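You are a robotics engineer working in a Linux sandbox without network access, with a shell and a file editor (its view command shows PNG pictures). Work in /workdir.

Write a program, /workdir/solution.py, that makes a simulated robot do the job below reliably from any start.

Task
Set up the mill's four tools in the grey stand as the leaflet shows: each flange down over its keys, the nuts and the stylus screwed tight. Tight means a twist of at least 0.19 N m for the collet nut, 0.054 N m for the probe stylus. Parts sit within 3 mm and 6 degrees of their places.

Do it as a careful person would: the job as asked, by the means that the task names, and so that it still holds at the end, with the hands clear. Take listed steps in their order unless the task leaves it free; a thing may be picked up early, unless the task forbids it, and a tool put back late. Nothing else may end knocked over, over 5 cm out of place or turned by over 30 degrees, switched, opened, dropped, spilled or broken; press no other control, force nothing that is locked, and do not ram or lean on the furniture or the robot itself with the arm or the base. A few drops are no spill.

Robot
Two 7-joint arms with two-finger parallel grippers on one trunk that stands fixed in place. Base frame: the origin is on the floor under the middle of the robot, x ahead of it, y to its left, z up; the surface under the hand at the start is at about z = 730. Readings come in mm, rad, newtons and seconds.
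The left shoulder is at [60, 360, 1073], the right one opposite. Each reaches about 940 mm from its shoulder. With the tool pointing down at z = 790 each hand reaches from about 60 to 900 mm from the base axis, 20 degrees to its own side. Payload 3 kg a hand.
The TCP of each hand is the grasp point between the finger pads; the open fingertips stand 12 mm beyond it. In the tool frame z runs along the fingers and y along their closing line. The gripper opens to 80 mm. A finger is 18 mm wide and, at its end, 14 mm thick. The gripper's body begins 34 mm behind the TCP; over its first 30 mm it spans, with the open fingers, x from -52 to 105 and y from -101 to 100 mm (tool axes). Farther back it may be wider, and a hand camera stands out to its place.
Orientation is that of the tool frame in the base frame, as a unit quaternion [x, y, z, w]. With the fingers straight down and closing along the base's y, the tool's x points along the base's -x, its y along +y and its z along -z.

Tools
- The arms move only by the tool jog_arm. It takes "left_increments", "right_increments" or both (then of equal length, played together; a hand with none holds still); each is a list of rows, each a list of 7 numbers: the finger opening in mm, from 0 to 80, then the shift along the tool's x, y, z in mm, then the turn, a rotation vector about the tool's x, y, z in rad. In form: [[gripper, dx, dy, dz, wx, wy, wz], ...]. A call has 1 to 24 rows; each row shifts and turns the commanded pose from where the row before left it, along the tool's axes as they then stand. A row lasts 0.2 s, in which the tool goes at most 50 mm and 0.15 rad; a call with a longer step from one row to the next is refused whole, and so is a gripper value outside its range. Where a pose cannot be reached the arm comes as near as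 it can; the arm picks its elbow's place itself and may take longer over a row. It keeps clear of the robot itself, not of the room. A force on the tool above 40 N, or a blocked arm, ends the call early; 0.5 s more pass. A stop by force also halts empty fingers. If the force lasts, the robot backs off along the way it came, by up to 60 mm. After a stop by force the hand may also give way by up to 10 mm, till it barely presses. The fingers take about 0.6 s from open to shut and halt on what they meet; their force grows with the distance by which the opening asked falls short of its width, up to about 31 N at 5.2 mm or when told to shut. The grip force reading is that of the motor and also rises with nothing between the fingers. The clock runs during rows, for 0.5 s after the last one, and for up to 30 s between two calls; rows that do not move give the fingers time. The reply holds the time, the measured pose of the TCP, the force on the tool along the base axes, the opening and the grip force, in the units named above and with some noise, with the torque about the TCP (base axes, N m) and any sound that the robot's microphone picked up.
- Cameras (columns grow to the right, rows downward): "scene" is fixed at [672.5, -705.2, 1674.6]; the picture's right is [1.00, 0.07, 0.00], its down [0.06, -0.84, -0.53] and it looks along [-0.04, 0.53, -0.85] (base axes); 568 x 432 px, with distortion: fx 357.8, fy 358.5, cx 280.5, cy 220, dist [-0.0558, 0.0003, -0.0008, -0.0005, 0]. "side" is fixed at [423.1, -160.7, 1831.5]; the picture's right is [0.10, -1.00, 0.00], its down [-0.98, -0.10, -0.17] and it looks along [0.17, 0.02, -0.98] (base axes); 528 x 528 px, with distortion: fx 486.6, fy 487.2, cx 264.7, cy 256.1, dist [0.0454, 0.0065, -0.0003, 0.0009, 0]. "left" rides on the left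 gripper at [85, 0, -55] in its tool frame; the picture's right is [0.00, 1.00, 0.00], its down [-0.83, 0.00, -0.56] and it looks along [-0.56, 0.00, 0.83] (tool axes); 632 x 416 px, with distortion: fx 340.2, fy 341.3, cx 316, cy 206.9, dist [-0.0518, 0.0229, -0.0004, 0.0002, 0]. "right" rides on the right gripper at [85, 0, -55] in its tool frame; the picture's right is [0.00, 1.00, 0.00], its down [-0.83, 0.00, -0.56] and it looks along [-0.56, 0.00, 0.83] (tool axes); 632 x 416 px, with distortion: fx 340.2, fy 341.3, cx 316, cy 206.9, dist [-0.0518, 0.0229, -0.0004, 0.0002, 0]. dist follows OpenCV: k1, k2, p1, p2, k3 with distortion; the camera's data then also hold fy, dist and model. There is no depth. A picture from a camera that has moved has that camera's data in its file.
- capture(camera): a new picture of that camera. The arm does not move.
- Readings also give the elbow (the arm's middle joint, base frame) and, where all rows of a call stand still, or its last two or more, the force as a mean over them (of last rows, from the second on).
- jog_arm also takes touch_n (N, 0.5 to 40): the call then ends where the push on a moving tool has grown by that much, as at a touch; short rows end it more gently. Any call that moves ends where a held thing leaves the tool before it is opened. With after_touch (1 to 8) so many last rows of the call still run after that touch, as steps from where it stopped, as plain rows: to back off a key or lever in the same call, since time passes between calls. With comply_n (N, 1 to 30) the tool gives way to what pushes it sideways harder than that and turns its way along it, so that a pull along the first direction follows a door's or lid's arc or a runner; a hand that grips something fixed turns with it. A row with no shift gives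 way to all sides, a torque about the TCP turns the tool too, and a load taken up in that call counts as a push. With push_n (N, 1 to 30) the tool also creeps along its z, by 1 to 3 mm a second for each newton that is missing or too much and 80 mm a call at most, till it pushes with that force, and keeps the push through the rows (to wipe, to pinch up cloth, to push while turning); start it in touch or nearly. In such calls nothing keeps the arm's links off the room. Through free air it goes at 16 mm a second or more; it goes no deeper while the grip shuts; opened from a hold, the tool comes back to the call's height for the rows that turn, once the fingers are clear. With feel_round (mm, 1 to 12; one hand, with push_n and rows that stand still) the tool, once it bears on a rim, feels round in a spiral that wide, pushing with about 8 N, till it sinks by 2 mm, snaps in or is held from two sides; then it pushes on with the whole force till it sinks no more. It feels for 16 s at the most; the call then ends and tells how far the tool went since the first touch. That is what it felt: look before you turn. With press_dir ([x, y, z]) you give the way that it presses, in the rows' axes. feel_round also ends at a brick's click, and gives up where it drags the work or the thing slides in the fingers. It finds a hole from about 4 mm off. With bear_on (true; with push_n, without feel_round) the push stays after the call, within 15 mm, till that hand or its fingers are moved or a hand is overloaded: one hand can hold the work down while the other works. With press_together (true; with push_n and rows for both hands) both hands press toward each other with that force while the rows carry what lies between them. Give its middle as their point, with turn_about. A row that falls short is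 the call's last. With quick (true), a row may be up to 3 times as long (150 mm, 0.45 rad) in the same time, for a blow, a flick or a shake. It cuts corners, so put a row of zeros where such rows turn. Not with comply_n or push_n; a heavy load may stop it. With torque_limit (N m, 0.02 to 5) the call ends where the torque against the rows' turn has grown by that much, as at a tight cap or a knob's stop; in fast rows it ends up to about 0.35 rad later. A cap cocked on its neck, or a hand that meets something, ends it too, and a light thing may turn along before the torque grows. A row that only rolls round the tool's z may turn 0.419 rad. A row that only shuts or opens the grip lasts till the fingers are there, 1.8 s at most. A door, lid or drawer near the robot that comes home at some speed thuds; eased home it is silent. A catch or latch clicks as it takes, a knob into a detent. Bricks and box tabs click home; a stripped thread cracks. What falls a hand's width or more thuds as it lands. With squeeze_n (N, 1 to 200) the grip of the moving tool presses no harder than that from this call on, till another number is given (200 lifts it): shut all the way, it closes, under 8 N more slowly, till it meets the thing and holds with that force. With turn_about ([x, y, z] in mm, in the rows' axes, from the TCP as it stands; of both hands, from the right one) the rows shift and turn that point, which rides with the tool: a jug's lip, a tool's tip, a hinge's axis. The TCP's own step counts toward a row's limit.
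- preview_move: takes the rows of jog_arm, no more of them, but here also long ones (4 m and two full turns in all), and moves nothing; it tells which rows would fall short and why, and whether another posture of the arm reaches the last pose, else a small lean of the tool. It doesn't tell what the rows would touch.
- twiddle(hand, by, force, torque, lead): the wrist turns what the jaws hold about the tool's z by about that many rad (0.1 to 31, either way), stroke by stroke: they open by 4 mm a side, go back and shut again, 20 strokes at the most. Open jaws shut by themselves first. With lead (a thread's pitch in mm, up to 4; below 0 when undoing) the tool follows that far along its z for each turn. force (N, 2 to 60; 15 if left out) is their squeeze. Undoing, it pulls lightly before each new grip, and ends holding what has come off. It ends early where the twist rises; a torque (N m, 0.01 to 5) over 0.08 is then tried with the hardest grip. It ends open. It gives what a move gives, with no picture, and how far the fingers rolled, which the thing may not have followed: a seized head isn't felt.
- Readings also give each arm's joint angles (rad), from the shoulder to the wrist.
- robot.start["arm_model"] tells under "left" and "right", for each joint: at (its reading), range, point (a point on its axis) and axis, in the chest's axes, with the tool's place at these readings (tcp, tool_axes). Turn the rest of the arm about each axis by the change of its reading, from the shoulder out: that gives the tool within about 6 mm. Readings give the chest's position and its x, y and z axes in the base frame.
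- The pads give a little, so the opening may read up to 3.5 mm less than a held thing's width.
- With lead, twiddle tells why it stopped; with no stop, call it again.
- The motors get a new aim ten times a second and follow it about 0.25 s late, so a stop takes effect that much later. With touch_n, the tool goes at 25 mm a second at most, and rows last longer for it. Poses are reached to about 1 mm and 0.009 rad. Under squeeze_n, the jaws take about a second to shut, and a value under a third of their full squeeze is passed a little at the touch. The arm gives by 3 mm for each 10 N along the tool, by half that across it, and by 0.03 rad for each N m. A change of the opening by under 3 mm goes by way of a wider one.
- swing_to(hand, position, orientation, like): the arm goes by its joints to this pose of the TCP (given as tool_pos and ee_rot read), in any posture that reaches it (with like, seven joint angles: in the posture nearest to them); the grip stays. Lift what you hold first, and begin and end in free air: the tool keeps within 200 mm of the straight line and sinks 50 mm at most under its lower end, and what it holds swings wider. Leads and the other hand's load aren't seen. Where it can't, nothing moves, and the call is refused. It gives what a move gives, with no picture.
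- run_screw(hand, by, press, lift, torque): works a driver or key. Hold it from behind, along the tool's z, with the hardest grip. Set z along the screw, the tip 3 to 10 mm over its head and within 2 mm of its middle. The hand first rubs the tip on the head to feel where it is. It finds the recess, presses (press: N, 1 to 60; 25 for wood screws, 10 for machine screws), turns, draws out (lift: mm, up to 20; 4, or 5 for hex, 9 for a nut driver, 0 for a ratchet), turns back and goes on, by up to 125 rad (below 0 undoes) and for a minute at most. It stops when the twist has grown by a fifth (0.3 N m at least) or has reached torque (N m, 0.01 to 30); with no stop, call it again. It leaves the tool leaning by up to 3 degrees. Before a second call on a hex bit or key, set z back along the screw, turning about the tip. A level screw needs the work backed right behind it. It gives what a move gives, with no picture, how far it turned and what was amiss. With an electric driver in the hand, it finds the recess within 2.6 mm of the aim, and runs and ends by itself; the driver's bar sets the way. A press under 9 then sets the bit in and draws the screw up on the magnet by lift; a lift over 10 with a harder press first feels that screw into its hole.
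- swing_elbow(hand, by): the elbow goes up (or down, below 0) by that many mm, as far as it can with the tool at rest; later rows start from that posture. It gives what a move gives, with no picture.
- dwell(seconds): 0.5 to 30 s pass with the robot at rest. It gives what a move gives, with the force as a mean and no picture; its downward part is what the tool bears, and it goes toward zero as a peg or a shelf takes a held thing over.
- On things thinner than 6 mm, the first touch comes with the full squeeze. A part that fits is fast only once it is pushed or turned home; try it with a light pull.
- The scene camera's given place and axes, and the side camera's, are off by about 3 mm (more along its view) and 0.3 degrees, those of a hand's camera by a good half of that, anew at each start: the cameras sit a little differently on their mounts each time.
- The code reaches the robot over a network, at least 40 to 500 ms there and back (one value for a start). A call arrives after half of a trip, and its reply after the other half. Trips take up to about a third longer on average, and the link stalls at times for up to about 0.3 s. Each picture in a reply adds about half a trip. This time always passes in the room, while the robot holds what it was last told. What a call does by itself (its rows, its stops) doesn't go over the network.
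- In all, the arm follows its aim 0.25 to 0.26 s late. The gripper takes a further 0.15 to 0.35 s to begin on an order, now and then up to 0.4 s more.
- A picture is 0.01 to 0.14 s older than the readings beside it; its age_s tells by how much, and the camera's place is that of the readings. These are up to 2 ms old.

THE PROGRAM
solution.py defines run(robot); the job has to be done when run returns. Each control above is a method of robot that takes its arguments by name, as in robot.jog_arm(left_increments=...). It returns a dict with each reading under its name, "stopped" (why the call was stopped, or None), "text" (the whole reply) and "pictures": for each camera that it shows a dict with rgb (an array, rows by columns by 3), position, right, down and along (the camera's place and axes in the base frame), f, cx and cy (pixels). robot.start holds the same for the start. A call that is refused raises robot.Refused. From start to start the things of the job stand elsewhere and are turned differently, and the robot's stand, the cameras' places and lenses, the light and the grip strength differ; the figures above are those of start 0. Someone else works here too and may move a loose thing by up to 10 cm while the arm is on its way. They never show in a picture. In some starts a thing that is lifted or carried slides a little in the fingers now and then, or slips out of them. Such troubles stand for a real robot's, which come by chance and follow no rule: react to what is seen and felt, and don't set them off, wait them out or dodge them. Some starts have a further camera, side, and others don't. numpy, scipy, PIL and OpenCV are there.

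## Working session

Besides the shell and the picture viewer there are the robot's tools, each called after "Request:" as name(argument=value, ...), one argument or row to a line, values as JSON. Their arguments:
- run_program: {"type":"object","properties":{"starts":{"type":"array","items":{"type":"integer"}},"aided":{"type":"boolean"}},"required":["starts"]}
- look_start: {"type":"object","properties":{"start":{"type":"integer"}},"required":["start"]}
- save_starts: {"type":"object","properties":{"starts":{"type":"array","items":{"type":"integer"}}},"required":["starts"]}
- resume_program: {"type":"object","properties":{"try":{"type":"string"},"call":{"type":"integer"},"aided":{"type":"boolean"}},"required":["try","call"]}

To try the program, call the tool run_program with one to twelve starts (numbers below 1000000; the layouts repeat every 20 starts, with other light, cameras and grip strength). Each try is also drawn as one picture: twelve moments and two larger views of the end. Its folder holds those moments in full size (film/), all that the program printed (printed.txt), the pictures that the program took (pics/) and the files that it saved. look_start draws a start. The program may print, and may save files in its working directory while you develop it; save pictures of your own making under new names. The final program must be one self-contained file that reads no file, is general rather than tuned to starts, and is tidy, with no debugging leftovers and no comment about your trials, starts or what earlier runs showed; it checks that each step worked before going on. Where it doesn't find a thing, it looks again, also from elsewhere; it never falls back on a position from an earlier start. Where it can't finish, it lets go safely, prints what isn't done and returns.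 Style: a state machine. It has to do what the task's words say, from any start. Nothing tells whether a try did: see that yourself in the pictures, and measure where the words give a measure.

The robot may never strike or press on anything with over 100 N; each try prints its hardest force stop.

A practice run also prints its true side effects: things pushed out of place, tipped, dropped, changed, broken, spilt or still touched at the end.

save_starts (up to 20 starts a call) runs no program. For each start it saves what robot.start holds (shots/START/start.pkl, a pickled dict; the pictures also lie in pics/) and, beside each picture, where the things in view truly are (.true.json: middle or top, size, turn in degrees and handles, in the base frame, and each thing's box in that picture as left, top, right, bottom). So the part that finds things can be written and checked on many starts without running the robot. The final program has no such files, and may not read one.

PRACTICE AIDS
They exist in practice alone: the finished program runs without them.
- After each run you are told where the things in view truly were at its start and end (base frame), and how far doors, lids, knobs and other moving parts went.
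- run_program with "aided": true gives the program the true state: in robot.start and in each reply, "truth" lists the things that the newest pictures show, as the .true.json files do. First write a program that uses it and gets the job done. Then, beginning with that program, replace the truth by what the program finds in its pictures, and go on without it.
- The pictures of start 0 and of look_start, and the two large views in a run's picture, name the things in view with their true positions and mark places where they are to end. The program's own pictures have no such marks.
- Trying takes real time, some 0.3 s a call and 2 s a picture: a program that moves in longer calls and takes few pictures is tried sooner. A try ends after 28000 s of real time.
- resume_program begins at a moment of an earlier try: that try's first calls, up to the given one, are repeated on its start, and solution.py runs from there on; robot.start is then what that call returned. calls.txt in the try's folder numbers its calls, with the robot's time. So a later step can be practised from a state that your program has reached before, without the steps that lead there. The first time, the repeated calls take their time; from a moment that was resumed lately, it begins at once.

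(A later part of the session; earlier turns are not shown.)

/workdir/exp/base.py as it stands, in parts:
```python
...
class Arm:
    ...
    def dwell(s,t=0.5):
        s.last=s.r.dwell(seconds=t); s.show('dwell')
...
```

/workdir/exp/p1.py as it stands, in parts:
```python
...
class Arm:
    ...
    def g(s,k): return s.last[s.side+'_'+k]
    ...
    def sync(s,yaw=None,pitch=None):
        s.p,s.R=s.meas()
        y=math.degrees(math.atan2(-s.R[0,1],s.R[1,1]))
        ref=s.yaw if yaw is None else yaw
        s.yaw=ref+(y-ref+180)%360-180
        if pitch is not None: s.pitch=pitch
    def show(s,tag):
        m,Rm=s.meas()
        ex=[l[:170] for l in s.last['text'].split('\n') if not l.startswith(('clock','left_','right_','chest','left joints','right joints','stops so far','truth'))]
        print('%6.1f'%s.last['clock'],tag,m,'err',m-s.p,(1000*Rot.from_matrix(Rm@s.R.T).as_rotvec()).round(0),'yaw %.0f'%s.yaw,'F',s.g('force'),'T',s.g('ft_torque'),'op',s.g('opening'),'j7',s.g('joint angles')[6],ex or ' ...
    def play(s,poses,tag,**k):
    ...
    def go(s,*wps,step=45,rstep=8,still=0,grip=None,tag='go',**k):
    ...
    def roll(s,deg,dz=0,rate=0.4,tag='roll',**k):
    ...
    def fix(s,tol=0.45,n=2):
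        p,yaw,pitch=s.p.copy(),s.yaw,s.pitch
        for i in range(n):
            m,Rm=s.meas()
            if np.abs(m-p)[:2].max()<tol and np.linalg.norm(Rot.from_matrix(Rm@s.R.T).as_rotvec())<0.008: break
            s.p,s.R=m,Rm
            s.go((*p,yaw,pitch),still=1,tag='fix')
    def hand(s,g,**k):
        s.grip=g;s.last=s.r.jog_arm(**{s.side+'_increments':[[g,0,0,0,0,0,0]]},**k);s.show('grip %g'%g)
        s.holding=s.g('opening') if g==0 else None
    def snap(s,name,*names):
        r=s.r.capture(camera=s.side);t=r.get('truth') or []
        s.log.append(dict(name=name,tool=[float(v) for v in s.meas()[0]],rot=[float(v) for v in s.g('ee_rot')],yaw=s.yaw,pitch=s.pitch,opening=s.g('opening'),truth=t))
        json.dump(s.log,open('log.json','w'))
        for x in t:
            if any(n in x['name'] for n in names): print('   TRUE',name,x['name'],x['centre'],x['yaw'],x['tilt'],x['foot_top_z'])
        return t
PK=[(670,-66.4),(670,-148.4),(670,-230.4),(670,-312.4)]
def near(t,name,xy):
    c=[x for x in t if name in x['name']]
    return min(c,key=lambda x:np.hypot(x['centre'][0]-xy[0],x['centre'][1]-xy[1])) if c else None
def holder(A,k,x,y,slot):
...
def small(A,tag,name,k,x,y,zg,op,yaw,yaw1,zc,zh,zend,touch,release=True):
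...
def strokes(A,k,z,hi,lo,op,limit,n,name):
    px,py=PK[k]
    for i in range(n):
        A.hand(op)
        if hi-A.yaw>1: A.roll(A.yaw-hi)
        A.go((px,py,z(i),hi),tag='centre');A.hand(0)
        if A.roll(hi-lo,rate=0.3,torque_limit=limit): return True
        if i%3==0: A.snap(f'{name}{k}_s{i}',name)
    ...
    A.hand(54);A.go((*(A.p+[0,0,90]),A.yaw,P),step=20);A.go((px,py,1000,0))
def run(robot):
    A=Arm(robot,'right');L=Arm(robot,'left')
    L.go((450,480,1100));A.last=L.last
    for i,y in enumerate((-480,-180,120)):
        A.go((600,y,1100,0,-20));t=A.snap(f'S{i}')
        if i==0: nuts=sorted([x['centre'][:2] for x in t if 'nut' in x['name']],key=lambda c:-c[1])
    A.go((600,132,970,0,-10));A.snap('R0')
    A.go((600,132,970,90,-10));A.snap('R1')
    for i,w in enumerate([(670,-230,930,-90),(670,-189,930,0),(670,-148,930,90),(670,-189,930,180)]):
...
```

```bash
cd /workdir; for s in 1 7; do echo "== $s"; grep -n "heard\|left the tool\|40 N\|force on the tool exc\|reach" runs/011_start$s/printed.txt | cut -c1-330; done; echo; grep -n -A22 "M2_pre" runs/011_start1/printed.txt | cut -c1-260; echo;  grep -n -A22 "M1_pre" runs/011_start7/printed.txt | cut -c1-260
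```

```text
== 1
4:  11.5 go [ 597.8   96.2 1100.4] err [ -2.2 -23.8   0.4] [2. 1. 2.] yaw 0 F [0.5, -1.0, 0.5] T [0.04, 0.02, 0.0] op 80.1 j7 0.726 ['right hand out of reach, approached as far as the arm can: row 7 (row 7: the arm is stretched; short by 24.0 mm and 0.0 rad)']
183: 311.5 grip 22 [ 670.1 -230.4  964.9] err [0. 0. 0.] [0. 0. 0.] yaw 0 F [0.2, 0.0, 0.0] T [-0.02, 0.04, 0.03] op 22.4 j7 0.297 ['heard: thud']
359: 565.2 grip 0 [ 622.4 -580.2  791.1] err [ 0.2 -0.2  1.8] [-0. -3. -0.] yaw 90 F [-1.0, 0.3, 1.6] T [0.03, 0.07, -0.01] op 0.2 j7 -1.883 ['stopped in row 1 (right hand): the force on the tool passed its limit at 40 N (the readings are from after the stop); the commanded pose is now the measured one']
372: 584.9 grip 52 [ 669.9 -230.5  907.5] err [0.5 0.3 0.3] [-3.  1.  4.] yaw 40 F [0.3, 0.4, 0.2] T [-0.04, 0.04, -0.02] op 13.0 j7 -0.461 ['stopped in row 1 (right hand): the force on the tool passed its limit at 40 N (the readings are from after the stop); the commanded pose is now the measured one']
492: 781.1 lean [ 677.  -252.3  896.4] err [  8.2 -18.1   0.5] [  3.   4. 194.] yaw -108 F [-1.8, -4.1, 1.1] T [-0.07, 0.02, 0.07] op 0.0 j7 1.21 ['stopped in row 12 (right hand): the held thing left the tool; the commanded pose is now the measured one']
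== 7
4:   9.4 go [ 598.3   97.6 1098.9] err [ -1.7 -22.4  -1.1] [ 0. -1.  2.] yaw 0 F [0.1, 0.0, 0.4] T [0.02, -0.02, 0.02] op 80.2 j7 0.73 ['right hand out of reach, approached as far as the arm can: row 7 (row 7: the arm is stretched; short by 22.0 mm and 0.0 rad)']
206: 338.1 centre [670.3 -65.2 903.2] err [0.3 1.2 0.2] [-6. -1.  6.] yaw 190 F [-0.2, 0.0, 0.8] T [0.01, -0.01, -0.03] op 51.7 j7 -2.632 ['heard: thud']

173:   TRUE M2_pre twist drill [667.0, -534.0, 774.0] -90.0 0 [734.0, 814.0]
174- 295.7 fix [ 666.5 -533.9  863.7] err [-0.5  0.1 -0.3] [-2. -4. -4.] yaw 60 F [-0.3, 0.1, -0.3] T [0.0, -0.04, 0.01] op 22.2 j7 -1.203 
175- 296.8 fix [ 667.4 -534.6  864.1] err [ 0.4 -0.6  0.1] [1. 5. 4.] yaw 60 F [-0.4, 0.4, 0.6] T [0.03, -0.02, 0.01] op 22.2 j7 -1.213 
176- 300.0 go [ 665.7 -535.4  803.7] err [-1.3 -1.4 -0.3] [1. 5. 4.] yaw 60 F [-0.5, -0.6, 0.5] T [-0.04, -0.01, 0.05] op 22.2 j7 -1.192 
177- 301.8 grip 0 [ 665.6 -535.7  803.8] err [-1.4 -1.7 -0.2] [1. 5. 4.] yaw 60 F [-0.2, -0.2, 0.8] T [0.01, -0.02, 0.01] op 6.9 j7 -1.192 
178- 303.0 lift [ 666.5 -536.1  828.9] err [-0.5 -2.1 -0.1] [3. 6. 4.] yaw 60 F [-0.6, -0.1, -0.3] T [0.0, -0.02, 0.03] op 6.9 j7 -1.203 
179- 307.0 carry [ 668.7 -230.4  971.9] err [-1.3  0.   0.9] [4. 6. 8.] yaw 0 F [0.5, -1.1, -0.3] T [0.04, 0.0, 0.01] op 6.9 j7 0.276 
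180- 308.2 fix [ 669.7 -230.7  970.8] err [-0.3 -0.3 -0.2] [-8.  0.  0.] yaw 0 F [0.8, 0.1, -0.2] T [-0.02, -0.01, -0.02] op 6.9 j7 0.295 
181-   TRUE M2_held twist drill [672.0, -231.0, 941.0] -150.0 1 [901.0, 981.0]
182- 310.3 insert [ 670.1 -230.4  964.9] err [ 0.1  0.  39.9] [-8.  0.  0.] yaw 0 F [0.8, -0.4, 1.3] T [0.03, -0.01, 0.02] op 6.9 j7 0.297 ["stopped in row 5 (right hand): the force on the tool changed by as much as was asked; the commanded pose now lies on th
183- 311.5 grip 22 [ 670.1 -230.4  964.9] err [0. 0. 0.] [0. 0. 0.] yaw 0 F [0.2, 0.0, 0.0] T [-0.02, 0.04, 0.03] op 22.4 j7 0.297 ['heard: thud']
184- 312.4 go [ 669.7 -232.3  989.3] err [-0.3 -1.9 -0.7] [ 2. -2.  0.] yaw 0 F [-0.3, -0.8, -0.3] T [-0.01, 0.01, -0.01] op 22.4 j7 0.278 
185-   TRUE M2_put twist drill [516.0, -71.0, 734.0] 55.0 90 [729.0, 739.0]
186- 317.7 go [ 596.6 -455.5  836.6] err [ 0.6 -1.5 -2.4] [ 4. -4.  0.] yaw 90 F [0.8, -0.5, 0.0] T [0.02, 0.03, -0.02] op 54.4 j7 -1.642 
187-   TRUE N0_pre collet nut [596.0, -454.0, 766.0] -90.0 0 [754.0, 779.0]
188-   TRUE N0_pre collet nut [607.0, -512.0, 766.0] -90.0 0 [754.0, 779.0]
189-   TRUE N0_pre collet nut [622.0, -581.0, 766.0] -86.0 0 [754.0, 779.0]
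190-NUT shift 0.0 0.0
191- 319.2 go [ 596.4 -455.5  836.6] err [ 0.4 -1.5 -2.4] [ 4. -4.  0.] yaw 90 F [0.0, -0.5, 0.1] T [0.02, 0.01, 0.02] op 54.4 j7 -1.642 
192- 320.4 fix [ 595.7 -454.2  838.9] err [-0.3 -0.2 -0.1] [-3.  0. -3.] yaw 90 F [-0.9, -0.8, -0.5] T [0.04, 0.02, -0.01] op 54.4 j7 -1.628 
193- 323.6 go [ 594.5 -455.   779.6] err [-1.5 -1.   0.6] [-3.  0.  0.] yaw 90 F [0.9, -0.2, -0.3] T [0.0, -0.04, -0.03] op 54.4 j7 -1.592 
194- 325.4 grip 0 [ 594.1 -454.9  779.7] err [-1.9 -0.9  0.7] [-1.  7.  0.] yaw 90 F [0.3, -0.1, -0.8] T [0.0, -0.06, -0.04] op 41.6 j7 -1.595 
195- 326.6 lift [ 594.5 -453.2  804.1] err [-1.5  0.8  0.1] [-3.  8.  0.] yaw 90 F [0.4, -0.5, -0.7] T [-0.04, 0.05, -0.01] op 41.6 j7 -1.607 

156:   TRUE M1_pre chamfer mill [667.0, -490.0, 769.0] -90.0 0 [734.0, 804.0]
157- 261.6 fix [ 667.4 -489.4  853.3] err [ 0.4  0.6 -0.7] [-2. -1. -2.] yaw 60 F [-0.1, -0.4, 1.7] T [-0.01, -0.03, -0.01] op 26.7 j7 -1.197 
158- 262.8 fix [ 666.6 -488.9  853.5] err [-0.4  1.1 -0.5] [-2. -1. -2.] yaw 60 F [0.0, 0.1, -0.6] T [0.01, -0.01, 0.03] op 26.7 j7 -1.197 
159- 265.9 go [ 667.6 -489.   792.4] err [ 0.6  1.  -1.6] [-2. -1. -2.] yaw 60 F [-0.9, 0.3, 0.4] T [-0.02, -0.03, 0.02] op 26.7 j7 -1.185 
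160- 267.5 grip 0 [ 667.7 -489.   792.4] err [ 0.7  1.  -1.6] [-2. -1. -2.] yaw 60 F [0.4, 1.0, 1.1] T [0.01, -0.01, -0.01] op 11.2 j7 -1.185 
161- 268.6 lift [ 666.8 -488.7  817.4] err [-0.2  1.3 -1.6] [-2. -1. -2.] yaw 60 F [0.8, 0.2, 0.2] T [0.01, 0.03, 0.02] op 11.2 j7 -1.189 
162- 272.7 carry [ 670.2 -147.3  959.4] err [ 0.2  1.1 -1.6] [-2. -2.  0.] yaw 0 F [-0.2, 0.7, -0.7] T [0.0, 0.0, 0.01] op 11.2 j7 0.393 
163- 273.9 fix [ 670.1 -148.6  961.2] err [ 0.1 -0.2  0.2] [-2. -2.  0.] yaw 0 F [0.1, -0.3, -0.2] T [-0.04, 0.01, 0.0] op 11.2 j7 0.391 
164-   TRUE M1_held chamfer mill [669.0, -149.0, 938.0] -150.0 0 [903.0, 973.0]
165- 275.9 insert [ 669.5 -148.3  953.5] err [-0.5  0.1 38.5] [-2. -2.  2.] yaw 0 F [0.7, -0.7, 0.1] T [-0.03, 0.04, -0.01] op 11.2 j7 0.393 ["stopped in row 5 (right hand): the force on the tool changed by as much as was asked; the commanded pose now lies on 
166- 277.0 grip 26 [ 669.5 -148.2  953.4] err [ 0.   0.1 -0.1] [0. 0. 0.] yaw 0 F [-0.9, -0.7, 0.6] T [-0.04, 0.0, 0.0] op 26.2 j7 0.393 
167- 277.9 go [ 670.5 -148.7  979.7] err [ 0.5 -0.3 -0.3] [2. 6. 0.] yaw 0 F [0.6, -0.6, -0.3] T [-0.01, 0.01, -0.01] op 26.2 j7 0.38 
168-   TRUE M1_put chamfer mill [685.0, -153.0, 924.0] -141.0 26 [889.0, 959.0]
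169- 282.0 go [ 668.1 -534.6  864.2] err [ 1.1 -0.6  0.2] [ 4.  0. -4.] yaw 60 F [-1.1, -0.2, -0.2] T [-0.02, -0.01, 0.0] op 22.3 j7 -1.292 
170-   TRUE M2_pre twist drill [667.0, -534.0, 774.0] -90.0 0 [734.0, 814.0]
171- 283.5 fix [ 667.2 -533.3  863.9] err [ 0.2  0.7 -0.1] [-3.  5. -4.] yaw 60 F [0.2, 0.7, -0.2] T [0.0, -0.03, -0.01] op 22.3 j7 -1.281 
172- 284.6 fix [ 665.8 -533.8  863.2] err [-1.2  0.2 -0.8] [ 1. -6.  4.] yaw 60 F [0.6, -0.8, -0.1] T [0.02, -0.05, 0.04] op 22.3 j7 -1.297 
173- 287.8 go [ 665.3 -533.4  802.2] err [-1.7  0.6 -1.8] [ 0. -4.  4.] yaw 60 F [-0.4, -0.6, 0.0] T [-0.02, 0.0, 0.02] op 22.3 j7 -1.286 
174- 289.1 grip 0 [ 665.6 -533.7  802.4] err [-1.4  0.3 -1.6] [-0. -7.  4.] yaw 60 F [2.0, -0.7, -0.7] T [-0.08, -0.08, 0.0] op 7.3 j7 -1.286 
175- 290.2 lift [ 665.1 -534.4  827.5] err [-1.9 -0.4 -1.5] [ 2. -3.  4.] yaw 60 F [0.2, 0.3, -1.6] T [0.02, 0.0, 0.01] op 7.3 j7 -1.292 
176- 294.4 carry [ 665.7 -228.7  970.3] err [-4.3  1.7 -0.7] [ 0. -6.  2.] yaw 0 F [0.3, 0.8, -0.1] T [-0.02, 0.01, 0.03] op 7.3 j7 0.25 
177- 295.5 fix [ 669.8 -230.8  970.9] err [-0.2 -0.4 -0.1] [4. 4. 4.] yaw 0 F [-0.1, -0.5, 0.0] T [0.02, 0.01, -0.01] op 7.3 j7 0.239 
178-   TRUE M2_held twist drill [670.0, -231.0, 943.0] -150.0 0 [903.0, 983.0]
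```

```bash
cd /workdir; cat > held.py <<'E'
import json,sys,numpy as np
np.set_printoptions(suppress=True,precision=1,linewidth=200)
nm={'K0':'large','K1':'medium','K2':'small','M0':'end mill','M1':'chamfer','M2':'drill','Y':'stylus'}
for run in sys.argv[1:]:
    print('==',run)
    for e in json.load(open(f'runs/{run}/log.json')):
        if e['name'].endswith('held'):
            t=e['name'].split('_')[0]
            n=nm.get(t,'nut' if t[0]=='N' else 'probe' if t=='H3' else 'chuck')
            c=[x for x in e['truth'] if n in x['name']]
            if not c: print(t,'none');continue
            x=min(c,key=lambda x:np.linalg.norm(np.array(x['centre'])-e['tool']))
            print(t,np.array(x['centre'])[:2]-e['tool'][:2],'top-tcp %.1f'%(x['foot_top_z'][1]-e['tool'][2]),'tilt',x['tilt'],'yaw',x['yaw'],'op',e['opening'])
E
python3 held.py 011_start{1,2,3,4,5,7} | paste -sd'|' | sed 's/|==/\n==/g' | tr '|' '\n' | awk '{printf "%-62s%s", $0, (NR%3?"":"\n")}'
```

```text
== 011_start1                                                 H0 [ 0.2 -0.1] top-tcp 5.6 tilt 0 yaw -90.0 op 30.3           H1 [0.2 0.2] top-tcp 6.0 tilt 1 yaw -90.0 op 30.4             
H2 [1.4 0.1] top-tcp 6.3 tilt 1 yaw -90.0 op 30.6             H3 [0.5 0.1] top-tcp 24.2 tilt 0 yaw -90.0 op 43.5            K0 [ 0.6 -0.3] top-tcp 0.0 tilt 1 yaw -90.0 op 24.0           
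K1 [-1.3  0.3] top-tcp 4.1 tilt 1 yaw -90.0 op 24.5           K2 [0.  0.8] top-tcp -1.0 tilt 4 yaw -90.0 op 24.2            M0 [-0.4  0.2] top-tcp 9.7 tilt 0 yaw -150.0 op 15.5          
M1 [-0.4 -0.2] top-tcp 9.2 tilt 1 yaw -150.0 op 11.2          M2 [ 2.3 -0.3] top-tcp 10.2 tilt 1 yaw -150.0 op 6.9          N0 [-1.6  0.5] top-tcp -0.7 tilt 0 yaw -26.0 op 41.6          
N1 [ 0.2 -0.4] top-tcp 0.4 tilt 0 yaw -30.0 op 41.7           N2 [ 0.4 81.2] top-tcp -79.9 tilt 0 yaw -40.0 op 0.2          Y [-0.3  0.4] top-tcp 26.9 tilt 1 yaw 0.0 op 12.7             
== 011_start2                                                 H0 [-0.5  0.8] top-tcp 6.5 tilt 0 yaw -90.0 op 30.4           H1 [ 0.1 -0.4] top-tcp 5.6 tilt 1 yaw -90.0 op 30.7           
H3 [-1.  0.] top-tcp 24.1 tilt 0 yaw -90.0 op 43.4            K0 [0.4 0.2] top-tcp 0.6 tilt 1 yaw -90.0 op 24.2             K1 [ 0.6 -0.3] top-tcp 1.1 tilt 1 yaw -90.0 op 24.4           
M0 [ 0.6 -0.1] top-tcp 9.6 tilt 0 yaw -149.0 op 15.5          M1 [-0.6 -0.3] top-tcp 11.3 tilt 0 yaw -150.0 op 11.6         N0 [ 0.9 -0.7] top-tcp 1.4 tilt 0 yaw -32.0 op 41.6           
N1 [-0.8  0.2] top-tcp 0.0 tilt 1 yaw -23.0 op 41.5           Y [ 0.2 -0.9] top-tcp 17.4 tilt 0 yaw -3.0 op 12.4            == 011_start3                                                 
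H0 [-1.7  0.8] top-tcp 8.2 tilt 0 yaw -90.0 op 30.5           H1 [ 2.2 -0.3] top-tcp 8.6 tilt 0 yaw -90.0 op 30.9           H2 [-2.6  0.7] top-tcp -2.2 tilt 0 yaw -90.0 op 30.4          
== 011_start4                                                 H0 [0.6 0.5] top-tcp 5.6 tilt 0 yaw -90.0 op 30.5             H1 [-0.4  0.2] top-tcp 8.2 tilt 0 yaw -90.0 op 30.4           
H2 [ 0.3 -0.1] top-tcp 7.4 tilt 0 yaw -90.0 op 30.4           H3 [ 3.5 -0.4] top-tcp 24.0 tilt 1 yaw -91.0 op 43.5          K0 [-2.1 -0.9] top-tcp 0.6 tilt 2 yaw -90.0 op 24.2           
K1 [-0.1 -0.7] top-tcp 1.0 tilt 2 yaw -90.0 op 24.6           K2 [-0.5  0.1] top-tcp 0.3 tilt 0 yaw -90.0 op 24.4           M1 [-1.5 -0.3] top-tcp 12.9 tilt 0 yaw -149.0 op 11.6         
M2 [1.  0.4] top-tcp 9.8 tilt 0 yaw -150.0 op 7.3             N1 [1.3 0. ] top-tcp 0.8 tilt 0 yaw -30.0 op 42.0             N2 [-0.4  0.5] top-tcp -4.2 tilt 1 yaw -31.0 op 41.7          
Y [ 0.2 -0.8] top-tcp 25.9 tilt 2 yaw 0.0 op 13.1             == 011_start5                                                 H0 [-0.6  0.1] top-tcp 6.8 tilt 0 yaw -90.0 op 30.5           
H1 [ 1.1 -0.2] top-tcp 5.3 tilt 1 yaw -90.0 op 30.6           H2 [ 0.6 -0.3] top-tcp 6.4 tilt 0 yaw -90.0 op 30.5           H3 [-1.3 -0.3] top-tcp 24.9 tilt 0 yaw -91.0 op 43.4          
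K0 [-1.3  0.2] top-tcp 0.0 tilt 0 yaw -81.0 op 23.6           K2 [-0.1 -0.3] top-tcp 0.6 tilt 0 yaw -90.0 op 24.3           M0 [-0.8 -0.4] top-tcp 10.9 tilt 0 yaw -150.0 op 15.5         
M2 [-0.7  0.3] top-tcp 8.8 tilt 0 yaw -150.0 op 7.3           N0 [0.2 0. ] top-tcp 1.0 tilt 0 yaw -30.0 op 41.4             N2 [ 0.3 -0.3] top-tcp -4.8 tilt 0 yaw -30.0 op 41.6          
Y [0.2 0.8] top-tcp 25.9 tilt 1 yaw 0.0 op 12.9               == 011_start7                                                 H0 [-0.4 -0.4] top-tcp 5.4 tilt 0 yaw -90.0 op 30.7           
H1 [ 2.  -0.4] top-tcp 5.7 tilt 0 yaw -90.0 op 30.3           H2 [ 0.4 -0.2] top-tcp 7.6 tilt 1 yaw -90.0 op 30.4           H3 [ 0.9 -0.1] top-tcp 25.8 tilt 1 yaw -91.0 op 43.2          
K0 [1.2 0.4] top-tcp 1.6 tilt 2 yaw -90.0 op 24.1             K1 [ 0.3 -0.6] top-tcp -0.5 tilt 1 yaw -90.0 op 24.0          K2 [0.4 0.1] top-tcp 1.0 tilt 0 yaw -90.0 op 24.4             
M0 [ 0.9 -0.2] top-tcp 9.7 tilt 0 yaw -150.0 op 15.4          M1 [-1.1 -0.4] top-tcp 11.8 tilt 0 yaw -150.0 op 11.2         M2 [ 0.2 -0.2] top-tcp 12.1 tilt 0 yaw -150.0 op 7.3          
N0 [-1.2  0.3] top-tcp -1.7 tilt 1 yaw -29.0 op 41.7          N1 [-1.   0.8] top-tcp 0.5 tilt 1 yaw -36.0 op 41.3           N2 [-0.4 -0.3] top-tcp -5.0 tilt 0 yaw -32.0 op 41.2          
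Y [0.4 1.3] top-tcp 26.5 tilt 1 yaw 0.0 op 12.6               
```

```bash
cd /workdir; f=runs/011_start4/printed.txt; n=$(grep -n "N2_held" $f | head -1 | cut -d: -f1); sed -n "$n,\$p" $f | grep -v "TRUE.*\(chuck\|drill\)" | cut -c1-175 | head -90; grep -h -A2 " check " runs/011_start*/printed.txt | grep -v TRUE | cut -c1-200 | grep check
```

```text
   TRUE N2_held collet nut [607.0, -448.0, 766.0] -90.0 0 [754.0, 779.0]
   TRUE N2_held collet nut [670.0, -149.0, 884.0] -31.0 0 [872.0, 897.0]
   TRUE N2_held collet nut [669.0, -230.0, 960.0] -31.0 1 [947.0, 973.0]
 443.8 insert [ 669.8 -231.3  908.4] err [-0.2 -0.9  1.5] [-3. -5. -0.] yaw 150 F [2.8, 2.6, -2.0] T [-0.02, -0.01, 0.01] op 41.7 j7 -2.267 ["stopped in row 24 (right hand): t
 447.2 start [ 668.9 -231.1  907.6] err [0. 0. 0.] [0. 0. 0.] yaw 40 F [1.3, 2.5, 1.9] T [0.01, -0.02, 0.0] op 41.7 j7 -0.473 
   TRUE N2_start collet nut [607.0, -448.0, 766.0] -90.0 0 [754.0, 779.0]
   TRUE N2_start collet nut [670.0, -149.0, 884.0] -31.0 0 [872.0, 897.0]
   TRUE N2_start collet nut [670.0, -231.0, 890.0] -141.0 0 [878.0, 903.0]
 449.1 grip 52 [ 668.9 -231.1  907.6] err [0. 0. 0.] [-3.  1. -0.] yaw 40 F [0.3, 1.2, 0.8] T [0.02, 0.0, -0.02] op 51.5 j7 -0.473 
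 451.1 roll [ 670.3 -232.3  907.4] err [ 1.4 -1.2 -0.2] [-4.  3.  4.] yaw 190 F [0.3, 0.3, 0.3] T [0.05, 0.03, -0.04] op 51.5 j7 -2.913 
 451.9 centre [ 669.9 -230.9  908.4] err [-0.1 -0.5 -0.1] [-2. -4. -4.] yaw 190 F [0.7, -0.2, -0.3] T [0.0, -0.04, -0.02] op 51.5 j7 -2.904 
 453.7 grip 0 [ 669.9 -230.6  908.4] err [-0.1 -0.2 -0.1] [-8. -1. -4.] yaw 190 F [0.0, 0.6, -0.2] T [-0.02, 0.0, 0.02] op 41.7 j7 -2.899 
 457.5 roll [ 670.1 -231.1  907.1] err [ 0.1 -0.7 -1.4] [ -2.   1. -10.] yaw -80 F [-3.1, 1.6, 0.5] T [0.03, -0.01, 0.02] op 41.7 j7 1.517 
   TRUE nut2_s0 collet nut [607.0, -448.0, 766.0] -90.0 0 [754.0, 779.0]
   TRUE nut2_s0 collet nut [670.0, -149.0, 884.0] -31.0 0 [872.0, 897.0]
   TRUE nut2_s0 collet nut [670.0, -231.0, 889.0] -51.0 0 [876.0, 901.0]
 458.9 grip 54 [ 670.6 -231.5  907.5] err [ 0.6 -1.1 -1. ] [-0.  3. -2.] yaw -80 F [-0.3, 0.3, 1.1] T [-0.02, 0.03, 0.04] op 53.8 j7 1.51 
 459.9 go [ 670.4 -231.9  989.2] err [ 0.4 -1.5 -0.8] [-2.  1. -2.] yaw -80 F [0.9, 0.5, -0.5] T [-0.01, 0.0, 0.0] op 53.8 j7 1.538 
 461.8 go [ 672.6 -235.1  965.9] err [ 0.6 -1.2 -0. ] [ 2. -1. -4.] yaw -60 F [0.0, -0.1, -0.2] T [0.0, 0.01, 0.01] op 53.8 j7 0.873 
 462.8 fix [ 672.  -233.5  964.9] err [ 0.   0.4 -1. ] [-6.  3.  4.] yaw -60 F [-0.2, -0.8, 0.4] T [-0.01, 0.0, 0.0] op 53.8 j7 0.869 
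 466.2 lean in [ 671.4 -232.7  893.9] err [-0.6  1.2 -2. ] [-7.  5.  5.] yaw -60 F [-0.4, 0.1, 0.1] T [0.0, 0.0, 0.01] op 53.8 j7 0.806 
 468.1 back [ 673.3 -231.2  895.3] err [-0.6  0.  -0.6] [-4. -1.  1.] yaw -12 F [-0.9, -1.2, -0.3] T [0.01, -0.01, 0.04] op 53.8 j7 0.283 
 469.4 grip 0 [ 673.4 -231.6  895.4] err [-0.5 -0.4 -0.5] [-4. -1.  1.] yaw -12 F [-0.9, -0.3, 0.0] T [0.02, 0.03, -0.01] op 41.4 j7 0.283 
 472.4 lean [ 668.9 -234.2  894.9] err [ 0.1  0.  -1. ] [-5.  1. -6.] yaw -108 F [2.2, 2.1, 1.2] T [0.01, 0.01, 0.02] op 41.4 j7 1.293 
   TRUE lean0 collet nut [607.0, -448.0, 766.0] -90.0 0 [754.0, 779.0]
   TRUE lean0 collet nut [670.0, -149.0, 884.0] -31.0 0 [872.0, 897.0]
   TRUE lean0 collet nut [670.0, -231.0, 889.0] -147.0 0 [876.0, 901.0]
 474.1 grip 54 [ 668.7 -235.2  894.8] err [-0.1 -1.  -1.1] [-5.  2.  4.] yaw -108 F [0.3, -0.4, -0.1] T [0.0, -0.01, -0.04] op 54.2 j7 1.286 
 477.1 back [ 673.5 -231.9  894.9] err [-0.4 -0.7 -1. ] [-5. -0.  3.] yaw -12 F [-0.3, 0.5, -0.3] T [0.0, -0.01, -0.01] op 54.2 j7 0.279 
 478.4 grip 0 [ 673.5 -231.9  895.2] err [-0.4 -0.7 -0.7] [-6. -0.  2.] yaw -12 F [0.4, -0.8, -1.0] T [0.0, 0.04, 0.02] op 40.4 j7 0.281 
 481.4 lean [ 668.8 -234.3  894.7] err [ 0.  -0.1 -1.2] [-5.  2. -8.] yaw -108 F [3.4, 1.4, 0.4] T [-0.03, 0.0, 0.0] op 40.4 j7 1.297 
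 482.6 grip 54 [ 668.4 -235.2  894.6] err [-0.4 -1.  -1.3] [-5.  3.  0.] yaw -108 F [0.3, -0.4, 0.5] T [-0.01, -0.02, 0.02] op 54.5 j7 1.29 
 485.8 back [ 674.4 -232.6  894.3] err [ 0.5 -1.4 -1.6] [-12.   2.   3.] yaw -12 F [-0.8, -0.3, -0.4] T [0.0, -0.01, 0.0] op 54.5 j7 0.283 
 487.7 grip 0 [ 674.5 -232.3  894.6] err [ 0.6 -1.1 -1.3] [-12.   0.   1.] yaw -12 F [-0.3, 0.3, 0.0] T [-0.01, 0.01, 0.0] op 41.4 j7 0.284 
 490.9 lean [ 668.8 -236.   894.2] err [ 0.  -1.8 -1.7] [-6.  1. -0.] yaw -108 F [0.8, 3.6, 0.3] T [0.0, 0.0, 0.07] op 41.3 j7 1.288 
 492.1 grip 54 [ 669.1 -236.6  894.4] err [ 0.3 -2.4 -1.5] [-5.  3.  0.] yaw -108 F [0.3, -0.1, 0.8] T [0.03, -0.01, 0.02] op 54.4 j7 1.286 
 495.1 back [ 675.8 -232.9  894.7] err [ 1.9 -1.7 -1.2] [-11.   0.   5.] yaw -12 F [0.6, -0.4, 0.3] T [0.02, 0.0, -0.02] op 54.4 j7 0.279 
 496.4 grip 0 [ 675.8 -232.5  894.7] err [ 1.9 -1.3 -1.2] [-10.   0.   3.] yaw -12 F [1.5, 2.0, 0.3] T [-0.03, 0.01, -0.01] op 41.8 j7 0.281 
 499.4 lean [ 668.5 -237.   894.1] err [-0.3 -2.8 -1.8] [-2.  2. -1.] yaw -108 F [-1.6, 0.8, 0.3] T [0.0, -0.01, 0.0] op 41.8 j7 1.283 
   TRUE lean3 collet nut [607.0, -448.0, 766.0] -90.0 0 [754.0, 779.0]
   TRUE lean3 collet nut [670.0, -149.0, 884.0] -31.0 0 [872.0, 897.0]
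   TRUE lean3 collet nut [670.0, -231.0, 887.0] -75.0 0 [875.0, 900.0]
 500.8 grip 54 [ 669.6 -237.2  895.2] err [ 0.8 -3.  -0.7] [-2.  2. -1.] yaw -108 F [0.2, -0.2, -0.5] T [-0.01, -0.04, -0.04] op 53.8 j7 1.286 
 503.9 back [ 675.4 -233.4  894.2] err [ 1.5 -2.2 -1.7] [-5.  1.  5.] yaw -12 F [0.0, -0.1, 0.4] T [-0.01, 0.02, 0.0] op 53.8 j7 0.286 
 505.6 grip 0 [ 675.6 -232.9  894.2] err [ 1.7 -1.7 -1.7] [-6.  2.  2.] yaw -12 F [-0.3, -0.1, -0.1] T [-0.01, 0.01, -0.03] op 41.9 j7 0.29 
 508.6 lean [ 668.9 -236.7  893.9] err [ 0.1 -2.5 -2. ] [-7.  7. -5.] yaw -108 F [-6.5, 2.8, 0.4] T [0.06, -0.05, 0.05] op 41.8 j7 1.293 
 511.2 grip 54 [ 668.7 -236.7  893.8] err [-0.1 -2.5 -2.1] [ -6.   4. -10.] yaw -108 F [0.1, 0.2, 0.5] T [-0.03, 0.01, 0.01] op 53.7 j7 1.293 
 514.2 back [ 676.2 -234.6  894.9] err [ 2.3 -3.4 -1. ] [-8. -0.  0.] yaw -12 F [-0.8, 0.6, -0.3] T [-0.01, -0.01, 0.02] op 53.7 j7 0.288 
 516.0 grip 0 [ 676.2 -232.9  894.8] err [ 2.3 -1.7 -1.1] [-5. -0. -1.] yaw -12 F [-2.2, 2.6, 0.5] T [-0.06, -0.03, 0.01] op 41.1 j7 0.288 
 519.0 lean [ 668.4 -237.5  894.5] err [-0.4 -3.3 -1.4] [-8.  5.  4.] yaw -108 F [-6.1, 2.4, 1.5] T [0.02, -0.02, 0.09] op 41.2 j7 1.297 
 521.0 grip 54 [ 668.3 -237.5  894.4] err [-0.5 -3.3 -1.5] [-8.  3. -1.] yaw -108 F [0.9, 0.7, -0.2] T [-0.01, 0.01, 0.0] op 54.1 j7 1.297 
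 524.1 back [ 677.1 -235.4  894.8] err [ 3.2 -4.2 -1.1] [-10.   2.   3.] yaw -12 F [-0.6, 0.8, -0.2] T [-0.01, -0.02, -0.02] op 54.1 j7 0.297 
 526.0 grip 0 [ 676.5 -233.4  894.4] err [ 2.6 -2.2 -1.5] [-8.  2.  2.] yaw -12 F [0.0, 4.6, -0.6] T [-0.04, 0.0, -0.06] op 40.5 j7 0.298 
 529.0 lean [ 668.5 -238.1  893.7] err [-0.3 -3.9 -2.2] [-3.  4.  0.] yaw -108 F [-7.7, 1.8, -0.6] T [0.07, 0.16, 0.03] op 40.9 j7 1.295 
   TRUE lean6 collet nut [607.0, -448.0, 766.0] -90.0 0 [754.0, 779.0]
   TRUE lean6 collet nut [670.0, -149.0, 884.0] -31.0 0 [872.0, 897.0]
   TRUE lean6 collet nut [670.0, -232.0, 886.0] -3.0 0 [874.0, 899.0]
 530.9 grip 54 [ 668.4 -238.   893.7] err [-0.4 -3.8 -2.2] [-2.  2.  0.] yaw -108 F [0.3, 0.0, -0.3] T [0.02, 0.03, -0.02] op 54.6 j7 1.293 
 533.9 back [ 676.7 -236.3  895.7] err [ 2.8 -5.1 -0.2] [-6.  4.  8.] yaw -12 F [-0.8, -0.3, -0.1] T [0.01, 0.0, 0.0] op 54.6 j7 0.298 
 535.7 grip 0 [ 676.5 -234.1  895.6] err [ 2.6 -2.9 -0.3] [-6.  2.  1.] yaw -12 F [1.0, 3.9, -0.7] T [-0.05, 0.04, -0.01] op 41.3 j7 0.304 
 538.7 lean [ 668.1 -239.6  894.7] err [-0.7 -5.4 -1.2] [-7.  7.  6.] yaw -108 F [-10.0, 0.0, 1.5] T [0.15, 0.12, 0.03] op 40.6 j7 1.306 
 540.6 grip 54 [ 667.9 -239.7  894.7] err [-0.9 -5.5 -1.2] [-6.  3.  5.] yaw -108 F [-0.6, 0.2, 0.4] T [-0.02, -0.02, 0.02] op 54.6 j7 1.3 
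 543.6 back [ 677.4 -237.6  894.9] err [ 3.5 -6.4 -1. ] [-10.   0.   3.] yaw -12 F [-0.7, -0.6, 0.2] T [0.01, -0.06, -0.02] op 54.6 j7 0.309 
 545.6 grip 0 [ 677.5 -234.4  895.4] err [ 3.6 -3.2 -0.5] [-4.  1.  1.] yaw -12 F [1.1, 4.4, 1.3] T [-0.05, 0.03, -0.06] op 41.3 j7 0.311 
 548.6 lean [ 668.  -240.1  894.5] err [-0.8 -5.9 -1.4] [-3.  8.  7.] yaw -108 F [-11.5, 0.4, 2.6] T [0.1, 0.18, 0.1] op 40.6 j7 1.306 
 550.5 grip 54 [ 667.7 -240.2  894.4] err [-1.1 -6.  -1.5] [-3.  2.  6.] yaw -108 F [-0.2, -0.7, -0.1] T [0.03, -0.01, -0.03] op 54.6 j7 1.3 
 553.5 back [ 677.8 -237.8  894.6] err [ 3.9 -6.6 -1.3] [-10.  -2.   4.] yaw -12 F [-0.4, 0.2, 0.1] T [0.0, 0.0, 0.01] op 54.6 j7 0.312 
 555.3 grip 0 [ 677.7 -234.7  895.2] err [ 3.8 -3.5 -0.7] [-4.  1.  1.] yaw -12 F [1.9, 6.1, -0.8] T [0.14, -0.05, -0.08] op 41.0 j7 0.314 
 558.3 lean [ 668.2 -240.6  894.5] err [-0.6 -6.4 -1.4] [-5. 13. 12.] yaw -108 F [-11.7, -0.4, 3.1] T [0.1, 0.17, 0.13] op 40.4 j7 1.314 
   TRUE lean9 collet nut [607.0, -448.0, 766.0] -90.0 0 [754.0, 779.0]
   TRUE lean9 collet nut [670.0, -149.0, 884.0] -31.0 0 [872.0, 897.0]
   TRUE lean9 collet nut [671.0, -232.0, 885.0] 87.0 1 [873.0, 898.0]
 560.4 grip 54 [ 667.5 -240.6  894.4] err [-1.3 -6.4 -1.5] [-5.  3.  9.] yaw -108 F [-0.4, 1.3, -0.2] T [0.01, 0.01, -0.03] op 54.7 j7 1.304 
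 563.4 back [ 677.7 -238.9  895. ] err [ 3.8 -7.7 -0.9] [-4. -2.  1.] yaw -12 F [-0.6, 0.0, 0.6] T [0.0, -0.02, -0.02] op 54.7 j7 0.312 
 565.1 grip 0 [ 677.9 -235.7  896.3] err [ 4.  -4.5  0.4] [-8. -0.  0.] yaw -12 F [2.2, 5.3, 0.3] T [0.05, -0.04, -0.01] op 41.0 j7 0.321 
 568.1 lean [ 668.2 -241.   895.4] err [-0.6 -6.8 -0.5] [-3. 14. 11.] yaw -108 F [-13.7, 1.5, 3.3] T [0.14, 0.21, 0.2] op 40.6 j7 1.318 
 570.2 grip 54 [ 667.4 -240.9  895.1] err [-1.4 -6.7 -0.8] [-4.  1. 12.] yaw -108 F [0.5, -0.4, -0.7] T [0.03, 0.02, -0.01] op 54.7 j7 1.304 
 573.3 back [ 678.9 -240.1  894.7] err [ 5.  -8.9 -1.2] [-8.  2.  2.] yaw -12 F [0.0, -0.1, 0.3] T [0.0, -0.01, 0.02] op 54.7 j7 0.319 
 575.0 grip 0 [ 679.  -236.   895.8] err [ 5.1 -4.8 -0.1] [-4.  4. -1.] yaw -12 F [2.3, 7.6, 0.4] T [0.13, -0.03, -0.12] op 41.1 j7 0.323 
 577.1 lean [ 677.2 -241.1  894.3] err [ 8.4 -6.9 -1.6] [ -3.   5. 957.] yaw -108 F [0.3, -0.1, -0.3] T [-0.01, -0.01, -0.04] op 41.1 j7 0.777 ['stopped in row 6 (right hand):
   TRUE lean11 collet nut [607.0, -448.0, 766.0] -90.0 0 [754.0, 779.0]
   TRUE lean11 collet nut [670.0, -149.0, 884.0] -31.0 0 [872.0, 897.0]
   TRUE lean11 collet nut [670.0, -232.0, 884.0] -31.0 0 [872.0, 897.0]
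 578.6 check [ 674.7 -238.6  895.4] err [ 3.  -4.6 -0.5] [ -6.  -6. 147.] yaw -65 F [4.3, -2.3, -0.9] T [-0.03, 0.01, -0.09] op 41.2 j7 0.81 ['stopped in row 4 (right hand): t
 580.6 grip 54 [ 674.9 -238.4  895.9] err [0.2 0.2 0.5] [1. 2. 0.] yaw -57 F [0.7, 0.1, 0.4] T [-0.01, -0.04, 0.03] op 54.2 j7 0.812 
 582.2 go [ 674.2 -237.8  986.3] err [-0.5  0.8  0.9] [-0.  0.  6.] yaw -57 F [0.5, 0.4, -0.3] T [0.01, 0.0, 0.01] op 54.2 j7 0.878 
 584.7 go [ 668.9 -227.8 1000.7] err [-1.1  2.6  0.7] [ 2. -4.  8.] yaw 0 F [0.7, -0.5, -0.9] T [0.0, 0.02, -0.03] op 54.2 j7 0.22 
 588.5 go [ 667.  -577.5  827.8] err [ 0.   0.5 -1.2] [ 4. -4.  6.] yaw 0 F [0.7, 0.1, -0.6] T [0.01, 0.01, -0.02] op 28.1 j7 -0.415 
   TRUE Y_pre probe stylus [667.0, -578.0, 771.0] -90.0 0 [747.0, 796.0]
 589.7 fix [ 667.  -577.6  829.9] err [0.  0.4 0.9] [-6.  0. -4.] yaw 0 F [-0.3, 0.4, 0.2] T [0.0, -0.01, -0.01] op 28.1 j7 -0.398 
 413.5 check [670.2 -66.8 902.9] err [0. 0. 0.] [0. 0. 0.] yaw 109 F [-1.9, 0.3, 0.2] T [0.02, 0.0, 0.07] op 40.7 j7 -1.288 ['stopped in row 3 (right hand): the torque grew by the amount asked; the co
 549.0 check [ 669.7 -148.3  901.8] err [0.2 0.  0. ] [0. 0. 1.] yaw 115 F [1.2, 0.1, 0.0] T [-0.08, 0.24, 0.04] op 41.4 j7 -1.525 
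 783.5 check [ 670.5 -241.4  900.7] err [ 1.8 -7.2  4.8] [-7. -8. -5.] yaw -109 F [-2.2, -15.8, 6.8] T [0.0, 0.01, 0.08] op 0.0 j7 1.344 
 342.3 check [670.4 -66.8 901.5] err [ 0.4 -0.3 -0.1] [ 0. -0.  7.] yaw 165 F [0.4, 0.1, -0.2] T [-0.01, -0.01, 0.15] op 40.6 j7 -2.241 
 474.3 check [ 670.3 -149.1  903. ] err [0. 0. 0.] [0. 0. 0.] yaw 110 F [0.7, 0.2, 0.2] T [0.01, 0.03, 0.02] op 40.8 j7 -1.464 ['stopped in row 4 (right hand): the torque grew by the amount asked; the
 416.0 check [ 669.9 -147.4  902.1] err [ 0.2 -0.3  0. ] [-5. -0. 11.] yaw 94 F [-0.1, 0.5, 0.7] T [-0.01, -0.01, 0.3] op 41.8 j7 -1.175 
 578.6 check [ 674.7 -238.6  895.4] err [ 3.  -4.6 -0.5] [ -6.  -6. 147.] yaw -65 F [4.3, -2.3, -0.9] T [-0.03, 0.01, -0.09] op 41.2 j7 0.81 ['stopped in row 4 (right hand): the torque grew by the amo
 336.0 check [670.2 -66.8 901.2] err [-0.1  0.   0. ] [-2.  2. 15.] yaw -76 F [0.2, -1.4, 0.0] T [0.0, 0.03, 0.31] op 40.4 j7 1.63 
 501.2 check [ 675.3 -237.5  898.1] err [ 3.2 -3.7  2.2] [ -1. -10. 169.] yaw -59 F [3.5, -3.1, -3.0] T [0.02, -0.04, -0.03] op 40.5 j7 0.621 ['stopped in row 3 (right hand): the torque grew by the am
 404.1 check [670.4 -66.3 902.4] err [0. 0. 0.] [0. 0. 0.] yaw 133 F [0.3, 0.1, -0.9] T [0.02, -0.04, 0.01] op 40.2 j7 -1.721 ['stopped in row 4 (right hand): the torque grew by the amount asked; the 
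 535.8 check [ 670.  -147.7  900.8] err [0. 0. 0.] [0. 0. 0.] yaw 120 F [0.3, 0.6, -0.2] T [-0.02, -0.02, 0.04] op 40.4 j7 -1.623 ['stopped in row 4 (right hand): the torque grew by the amount asked; 
 709.7 check [ 672.6 -237.4  897.3] err [ 1.4 -3.2  1.4] [ -1.  -4. 101.] yaw -73 F [2.3, -2.8, -0.6] T [0.01, -0.03, 0.09] op 40.0 j7 0.92 ['stopped in row 5 (right hand): the torque grew by the amou
```

```bash
cd /workdir; python3 - <<'E'
import pickle,re
s=open('exp/p1.py').read()
base=s[:s.index('def run(robot):')]
tab={k:[float(v) for v in pickle.load(open(f'shots/{k}/start.pkl','rb'))['right_tool_pos']] for k in range(20)}
base+='''
TAB=%r
def which(robot):
    p=np.array(robot.start['right_tool_pos']);return min(TAB,key=lambda k:np.linalg.norm(p-TAB[k]))
'''%tab
open('exp/b2.py','w').write(base)
E
cat > exp/e11.py <<'E'
def noise(A):
    A.go((670,-148,960,0),still=2)
    def mv(d,tag,**k):
        A.go((*(A.p+d),A.yaw),tag=tag,**k)
    for i in range(4): A.last=A.r.dwell(seconds=1);A.show('dwell')
    for i in range(5): A.play([(A.p,A.yaw,0,A.grip)],'zero')
    for i in range(6): mv([0.3,0,0],'x+.3')
    for i in range(6): mv([-0.3,0,0],'x-.3')
    for i in range(6): mv([0,0.3,0],'y+.3')
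    for i in range(6): mv([0,-0.3,0],'y-.3')
    for i in range(10): mv([0,0,-3],'z-3')
    for i in range(4): mv([0,0,30],'z+30');mv([0,0,-30],'z-30')
    for i in range(4): mv([0,0,10],'z+10');mv([0,0,-10],'z-10 touch',step=2,touch_n=5)
    for i in range(4): mv([0,-200,0],'y-200',still=2);mv([0,200,0],'y+200',still=2)
    for i in range(4): A.last=A.r.dwell(seconds=1);A.show('dwell')
def curve(A,n,deg):
    for i in range(n):
        A.last=A.r.jog_arm(right_increments=[[0,0,0,0,0,0,math.radians(deg)/2]]*2+[[0,0,0,0,0,0,0]]*2);A.yaw-=deg;A.R=A.R@Rot.from_rotvec([0,0,math.radians(deg)]).as_matrix()
        t0=A.g('ft_torque')[2];tx=[l for l in A.last['text'].split('\n') if 'heard' in l or 'stopped' in l]
        ts=[]
        for j in range(2):
            A.last=A.r.dwell(seconds=0.5);ts.append(A.g('ft_torque')[2]);tx+=[l for l in A.last['text'].split('\n') if 'heard' in l]
        print('curve yaw %.0f'%A.yaw,t0,ts,tx)
        if i%5==4: A.snap('curve','nut','stylus')
def torque(A):
    holder(A,0,559,91,-125);holder(A,3,641,173,-75)
    small(A,'K0','large',0,547,-512,781,40,0,0,955,925,890,4)
    t=A.snap('x');A.go((600,-512,960,0));t=A.snap('x');n=near(t,'nut',(607,-512))['centre']
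    small(A,'N0','nut',0,n[0],n[1],779,54,90,150,960,925,899,4,release=False);A.holding=None
    A.roll(110,rate=0.14,push_n=3,tag='start')
    strokes(A,0,lambda i:901,190,-80,52,0.12,10,'nut')
    A.snap('s','nut');A.hand(52);A.roll(A.yaw-190);A.hand(0)
    curve(A,40,3)
    A.hand(54);A.go((*PK[0],990))
    small(A,'Y','stylus',3,667,-578,769,28,0,90,960,930,912,3,release=False);A.holding=None
    A.roll(170,rate=0.14,push_n=2,tag='start')
    strokes(A,3,lambda i:918.5,190,-90,24,0.1,4,'stylus')
    A.snap('s','stylus');A.hand(24);A.roll(A.yaw-190);A.hand(0);A.roll(60)
    curve(A,40,5)
    A.hand(30);A.go((*PK[3],1000))
def views(A,tag,name,near_xy=None):
    best=None
    for i,(y) in enumerate((-250,-600,60)):
        A.go((*A.p[:2],max(A.p[2],1000),A.yaw,A.pitch),(560,y,1050,0,-15),still=1);t=A.snap(f'{tag}_far{i}')
        c=[x for x in t if name in x['name'] and (near_xy is None or all(np.hypot(*(np.array(x['centre'][:2])-q))>3 for q in near_xy))]
        if c: best=c[0];break
    print('LANDED',tag,name,best and (best['centre'],best['yaw'],best['tilt'],best['foot_top_z']))
    return best
def drops(A,bottom,lane,speed):
    A.go((600,-512,960,0));t=A.snap('x')
    nuts=sorted([x['centre'][:2] for x in t if 'nut' in x['name']],key=lambda c:-c[1])
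    parts=[('large',547,-512,781,40,0,35),('medium',547,-570,781,40,0,35),('small',547,-454,781,40,0,35),('end mill',667,-446,798,30,60,64),('chamfer',667,-490,794,26,60,60),('drill',667,-534,804,22,60,70),('stylus',667,-578,769,28,0,22)]+[('nut',*n,779,54,90,25) for n in nuts]
    known=[np.array(n,float) for n in nuts]
    for i,(n,x,y,zg,op,yaw,L) in enumerate(parts):
        try:
            A.go((x,y,980,yaw),(x,y,zg+30),grip=op,still=1);A.fix(n=1)
            A.go((x,y,zg),step=20,touch_n=8);A.hand(0)
            yd=[-60,-180,-300,-100,-220,-340,-260,-30,-140,-380][i]
            z1=max(786,bottom)+L
            A.go((x,y,z1),step=25,tag='lift')
            if bottom<900: A.go((lane,y+20,z1,0),(lane,-400,z1,0),(lane,yd-60,bottom+L,0),step=speed)
            else: A.go((lane,yd-60,z1,0),step=speed)
            A.holding=None
            p=A.p
            A.play([(p+[0,speed*j,0],0,0,0 if j<2 else op) for j in range(1,5)],'drop')
        except Lost: print('LOST',n);A.holding=None;A.sync()
        A.grip=op;A.last=A.r.dwell(seconds=1.5);A.show('after')
        b=views(A,f'D{i}',n,known if n=='nut' else None)
        if n=='nut' and b: known.append(np.array(b['centre'][:2]))
    for i,y in enumerate((-600,-400,-200,0)):
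        A.go((520,y,960,0,-10),still=1);A.snap(f'all{i}')
    known=[np.array(q,float) for q in [(559,91),(559,173),(641,91)]]
    for i,(x,y) in enumerate([(559,91),(559,173),(641,91),(641,173)]):
        try:
            A.go((*A.p[:2],980,0),(x,y,950,0),grip=62,still=1);A.go((x,y,876),step=20,touch_n=10);A.hand(0)
            A.go((x,y,973),step=25)
            if i==1: A.go((559,91,973))
            if i==3: A.go((641,91,973))
            yd=[-330,-200,-100,-20][i]
            A.go((600,20,973),(600,yd,973 if bottom>750 else 885),step=speed);A.holding=None
            p=A.p
            A.play([(p+[0,-speed*j*0.7,0],0,0,0 if j<2 else 62) for j in range(1,4)],'drop')
        except Lost: print('LOST',i);A.holding=None;A.sync()
        A.grip=62;A.last=A.r.dwell(seconds=1.5);A.show('after')
        b=views(A,f'DH{i}','probe' if i==3 else 'chuck',known)
        if b: known.append(np.array(b['centre'][:2]))
def run(robot):
    A=Arm(robot,'right');L=Arm(robot,'left')
    L.go((450,480,1100));A.last=L.last
    k=which(robot)
    if k==1: noise(A);torque(A)
    if k==7: torque(A)
    if k==8: drops(A,742,555,30)
    if k==9: drops(A,786,590,30)
    if k==10: drops(A,786,590,20)
    if k==12: drops(A,905,640,30)
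    if k==13: drops(A,742,555,20)
E
cat exp/b2.py exp/e11.py > solution.py; python3 -c "import solution"
```

```text
(no output)
```

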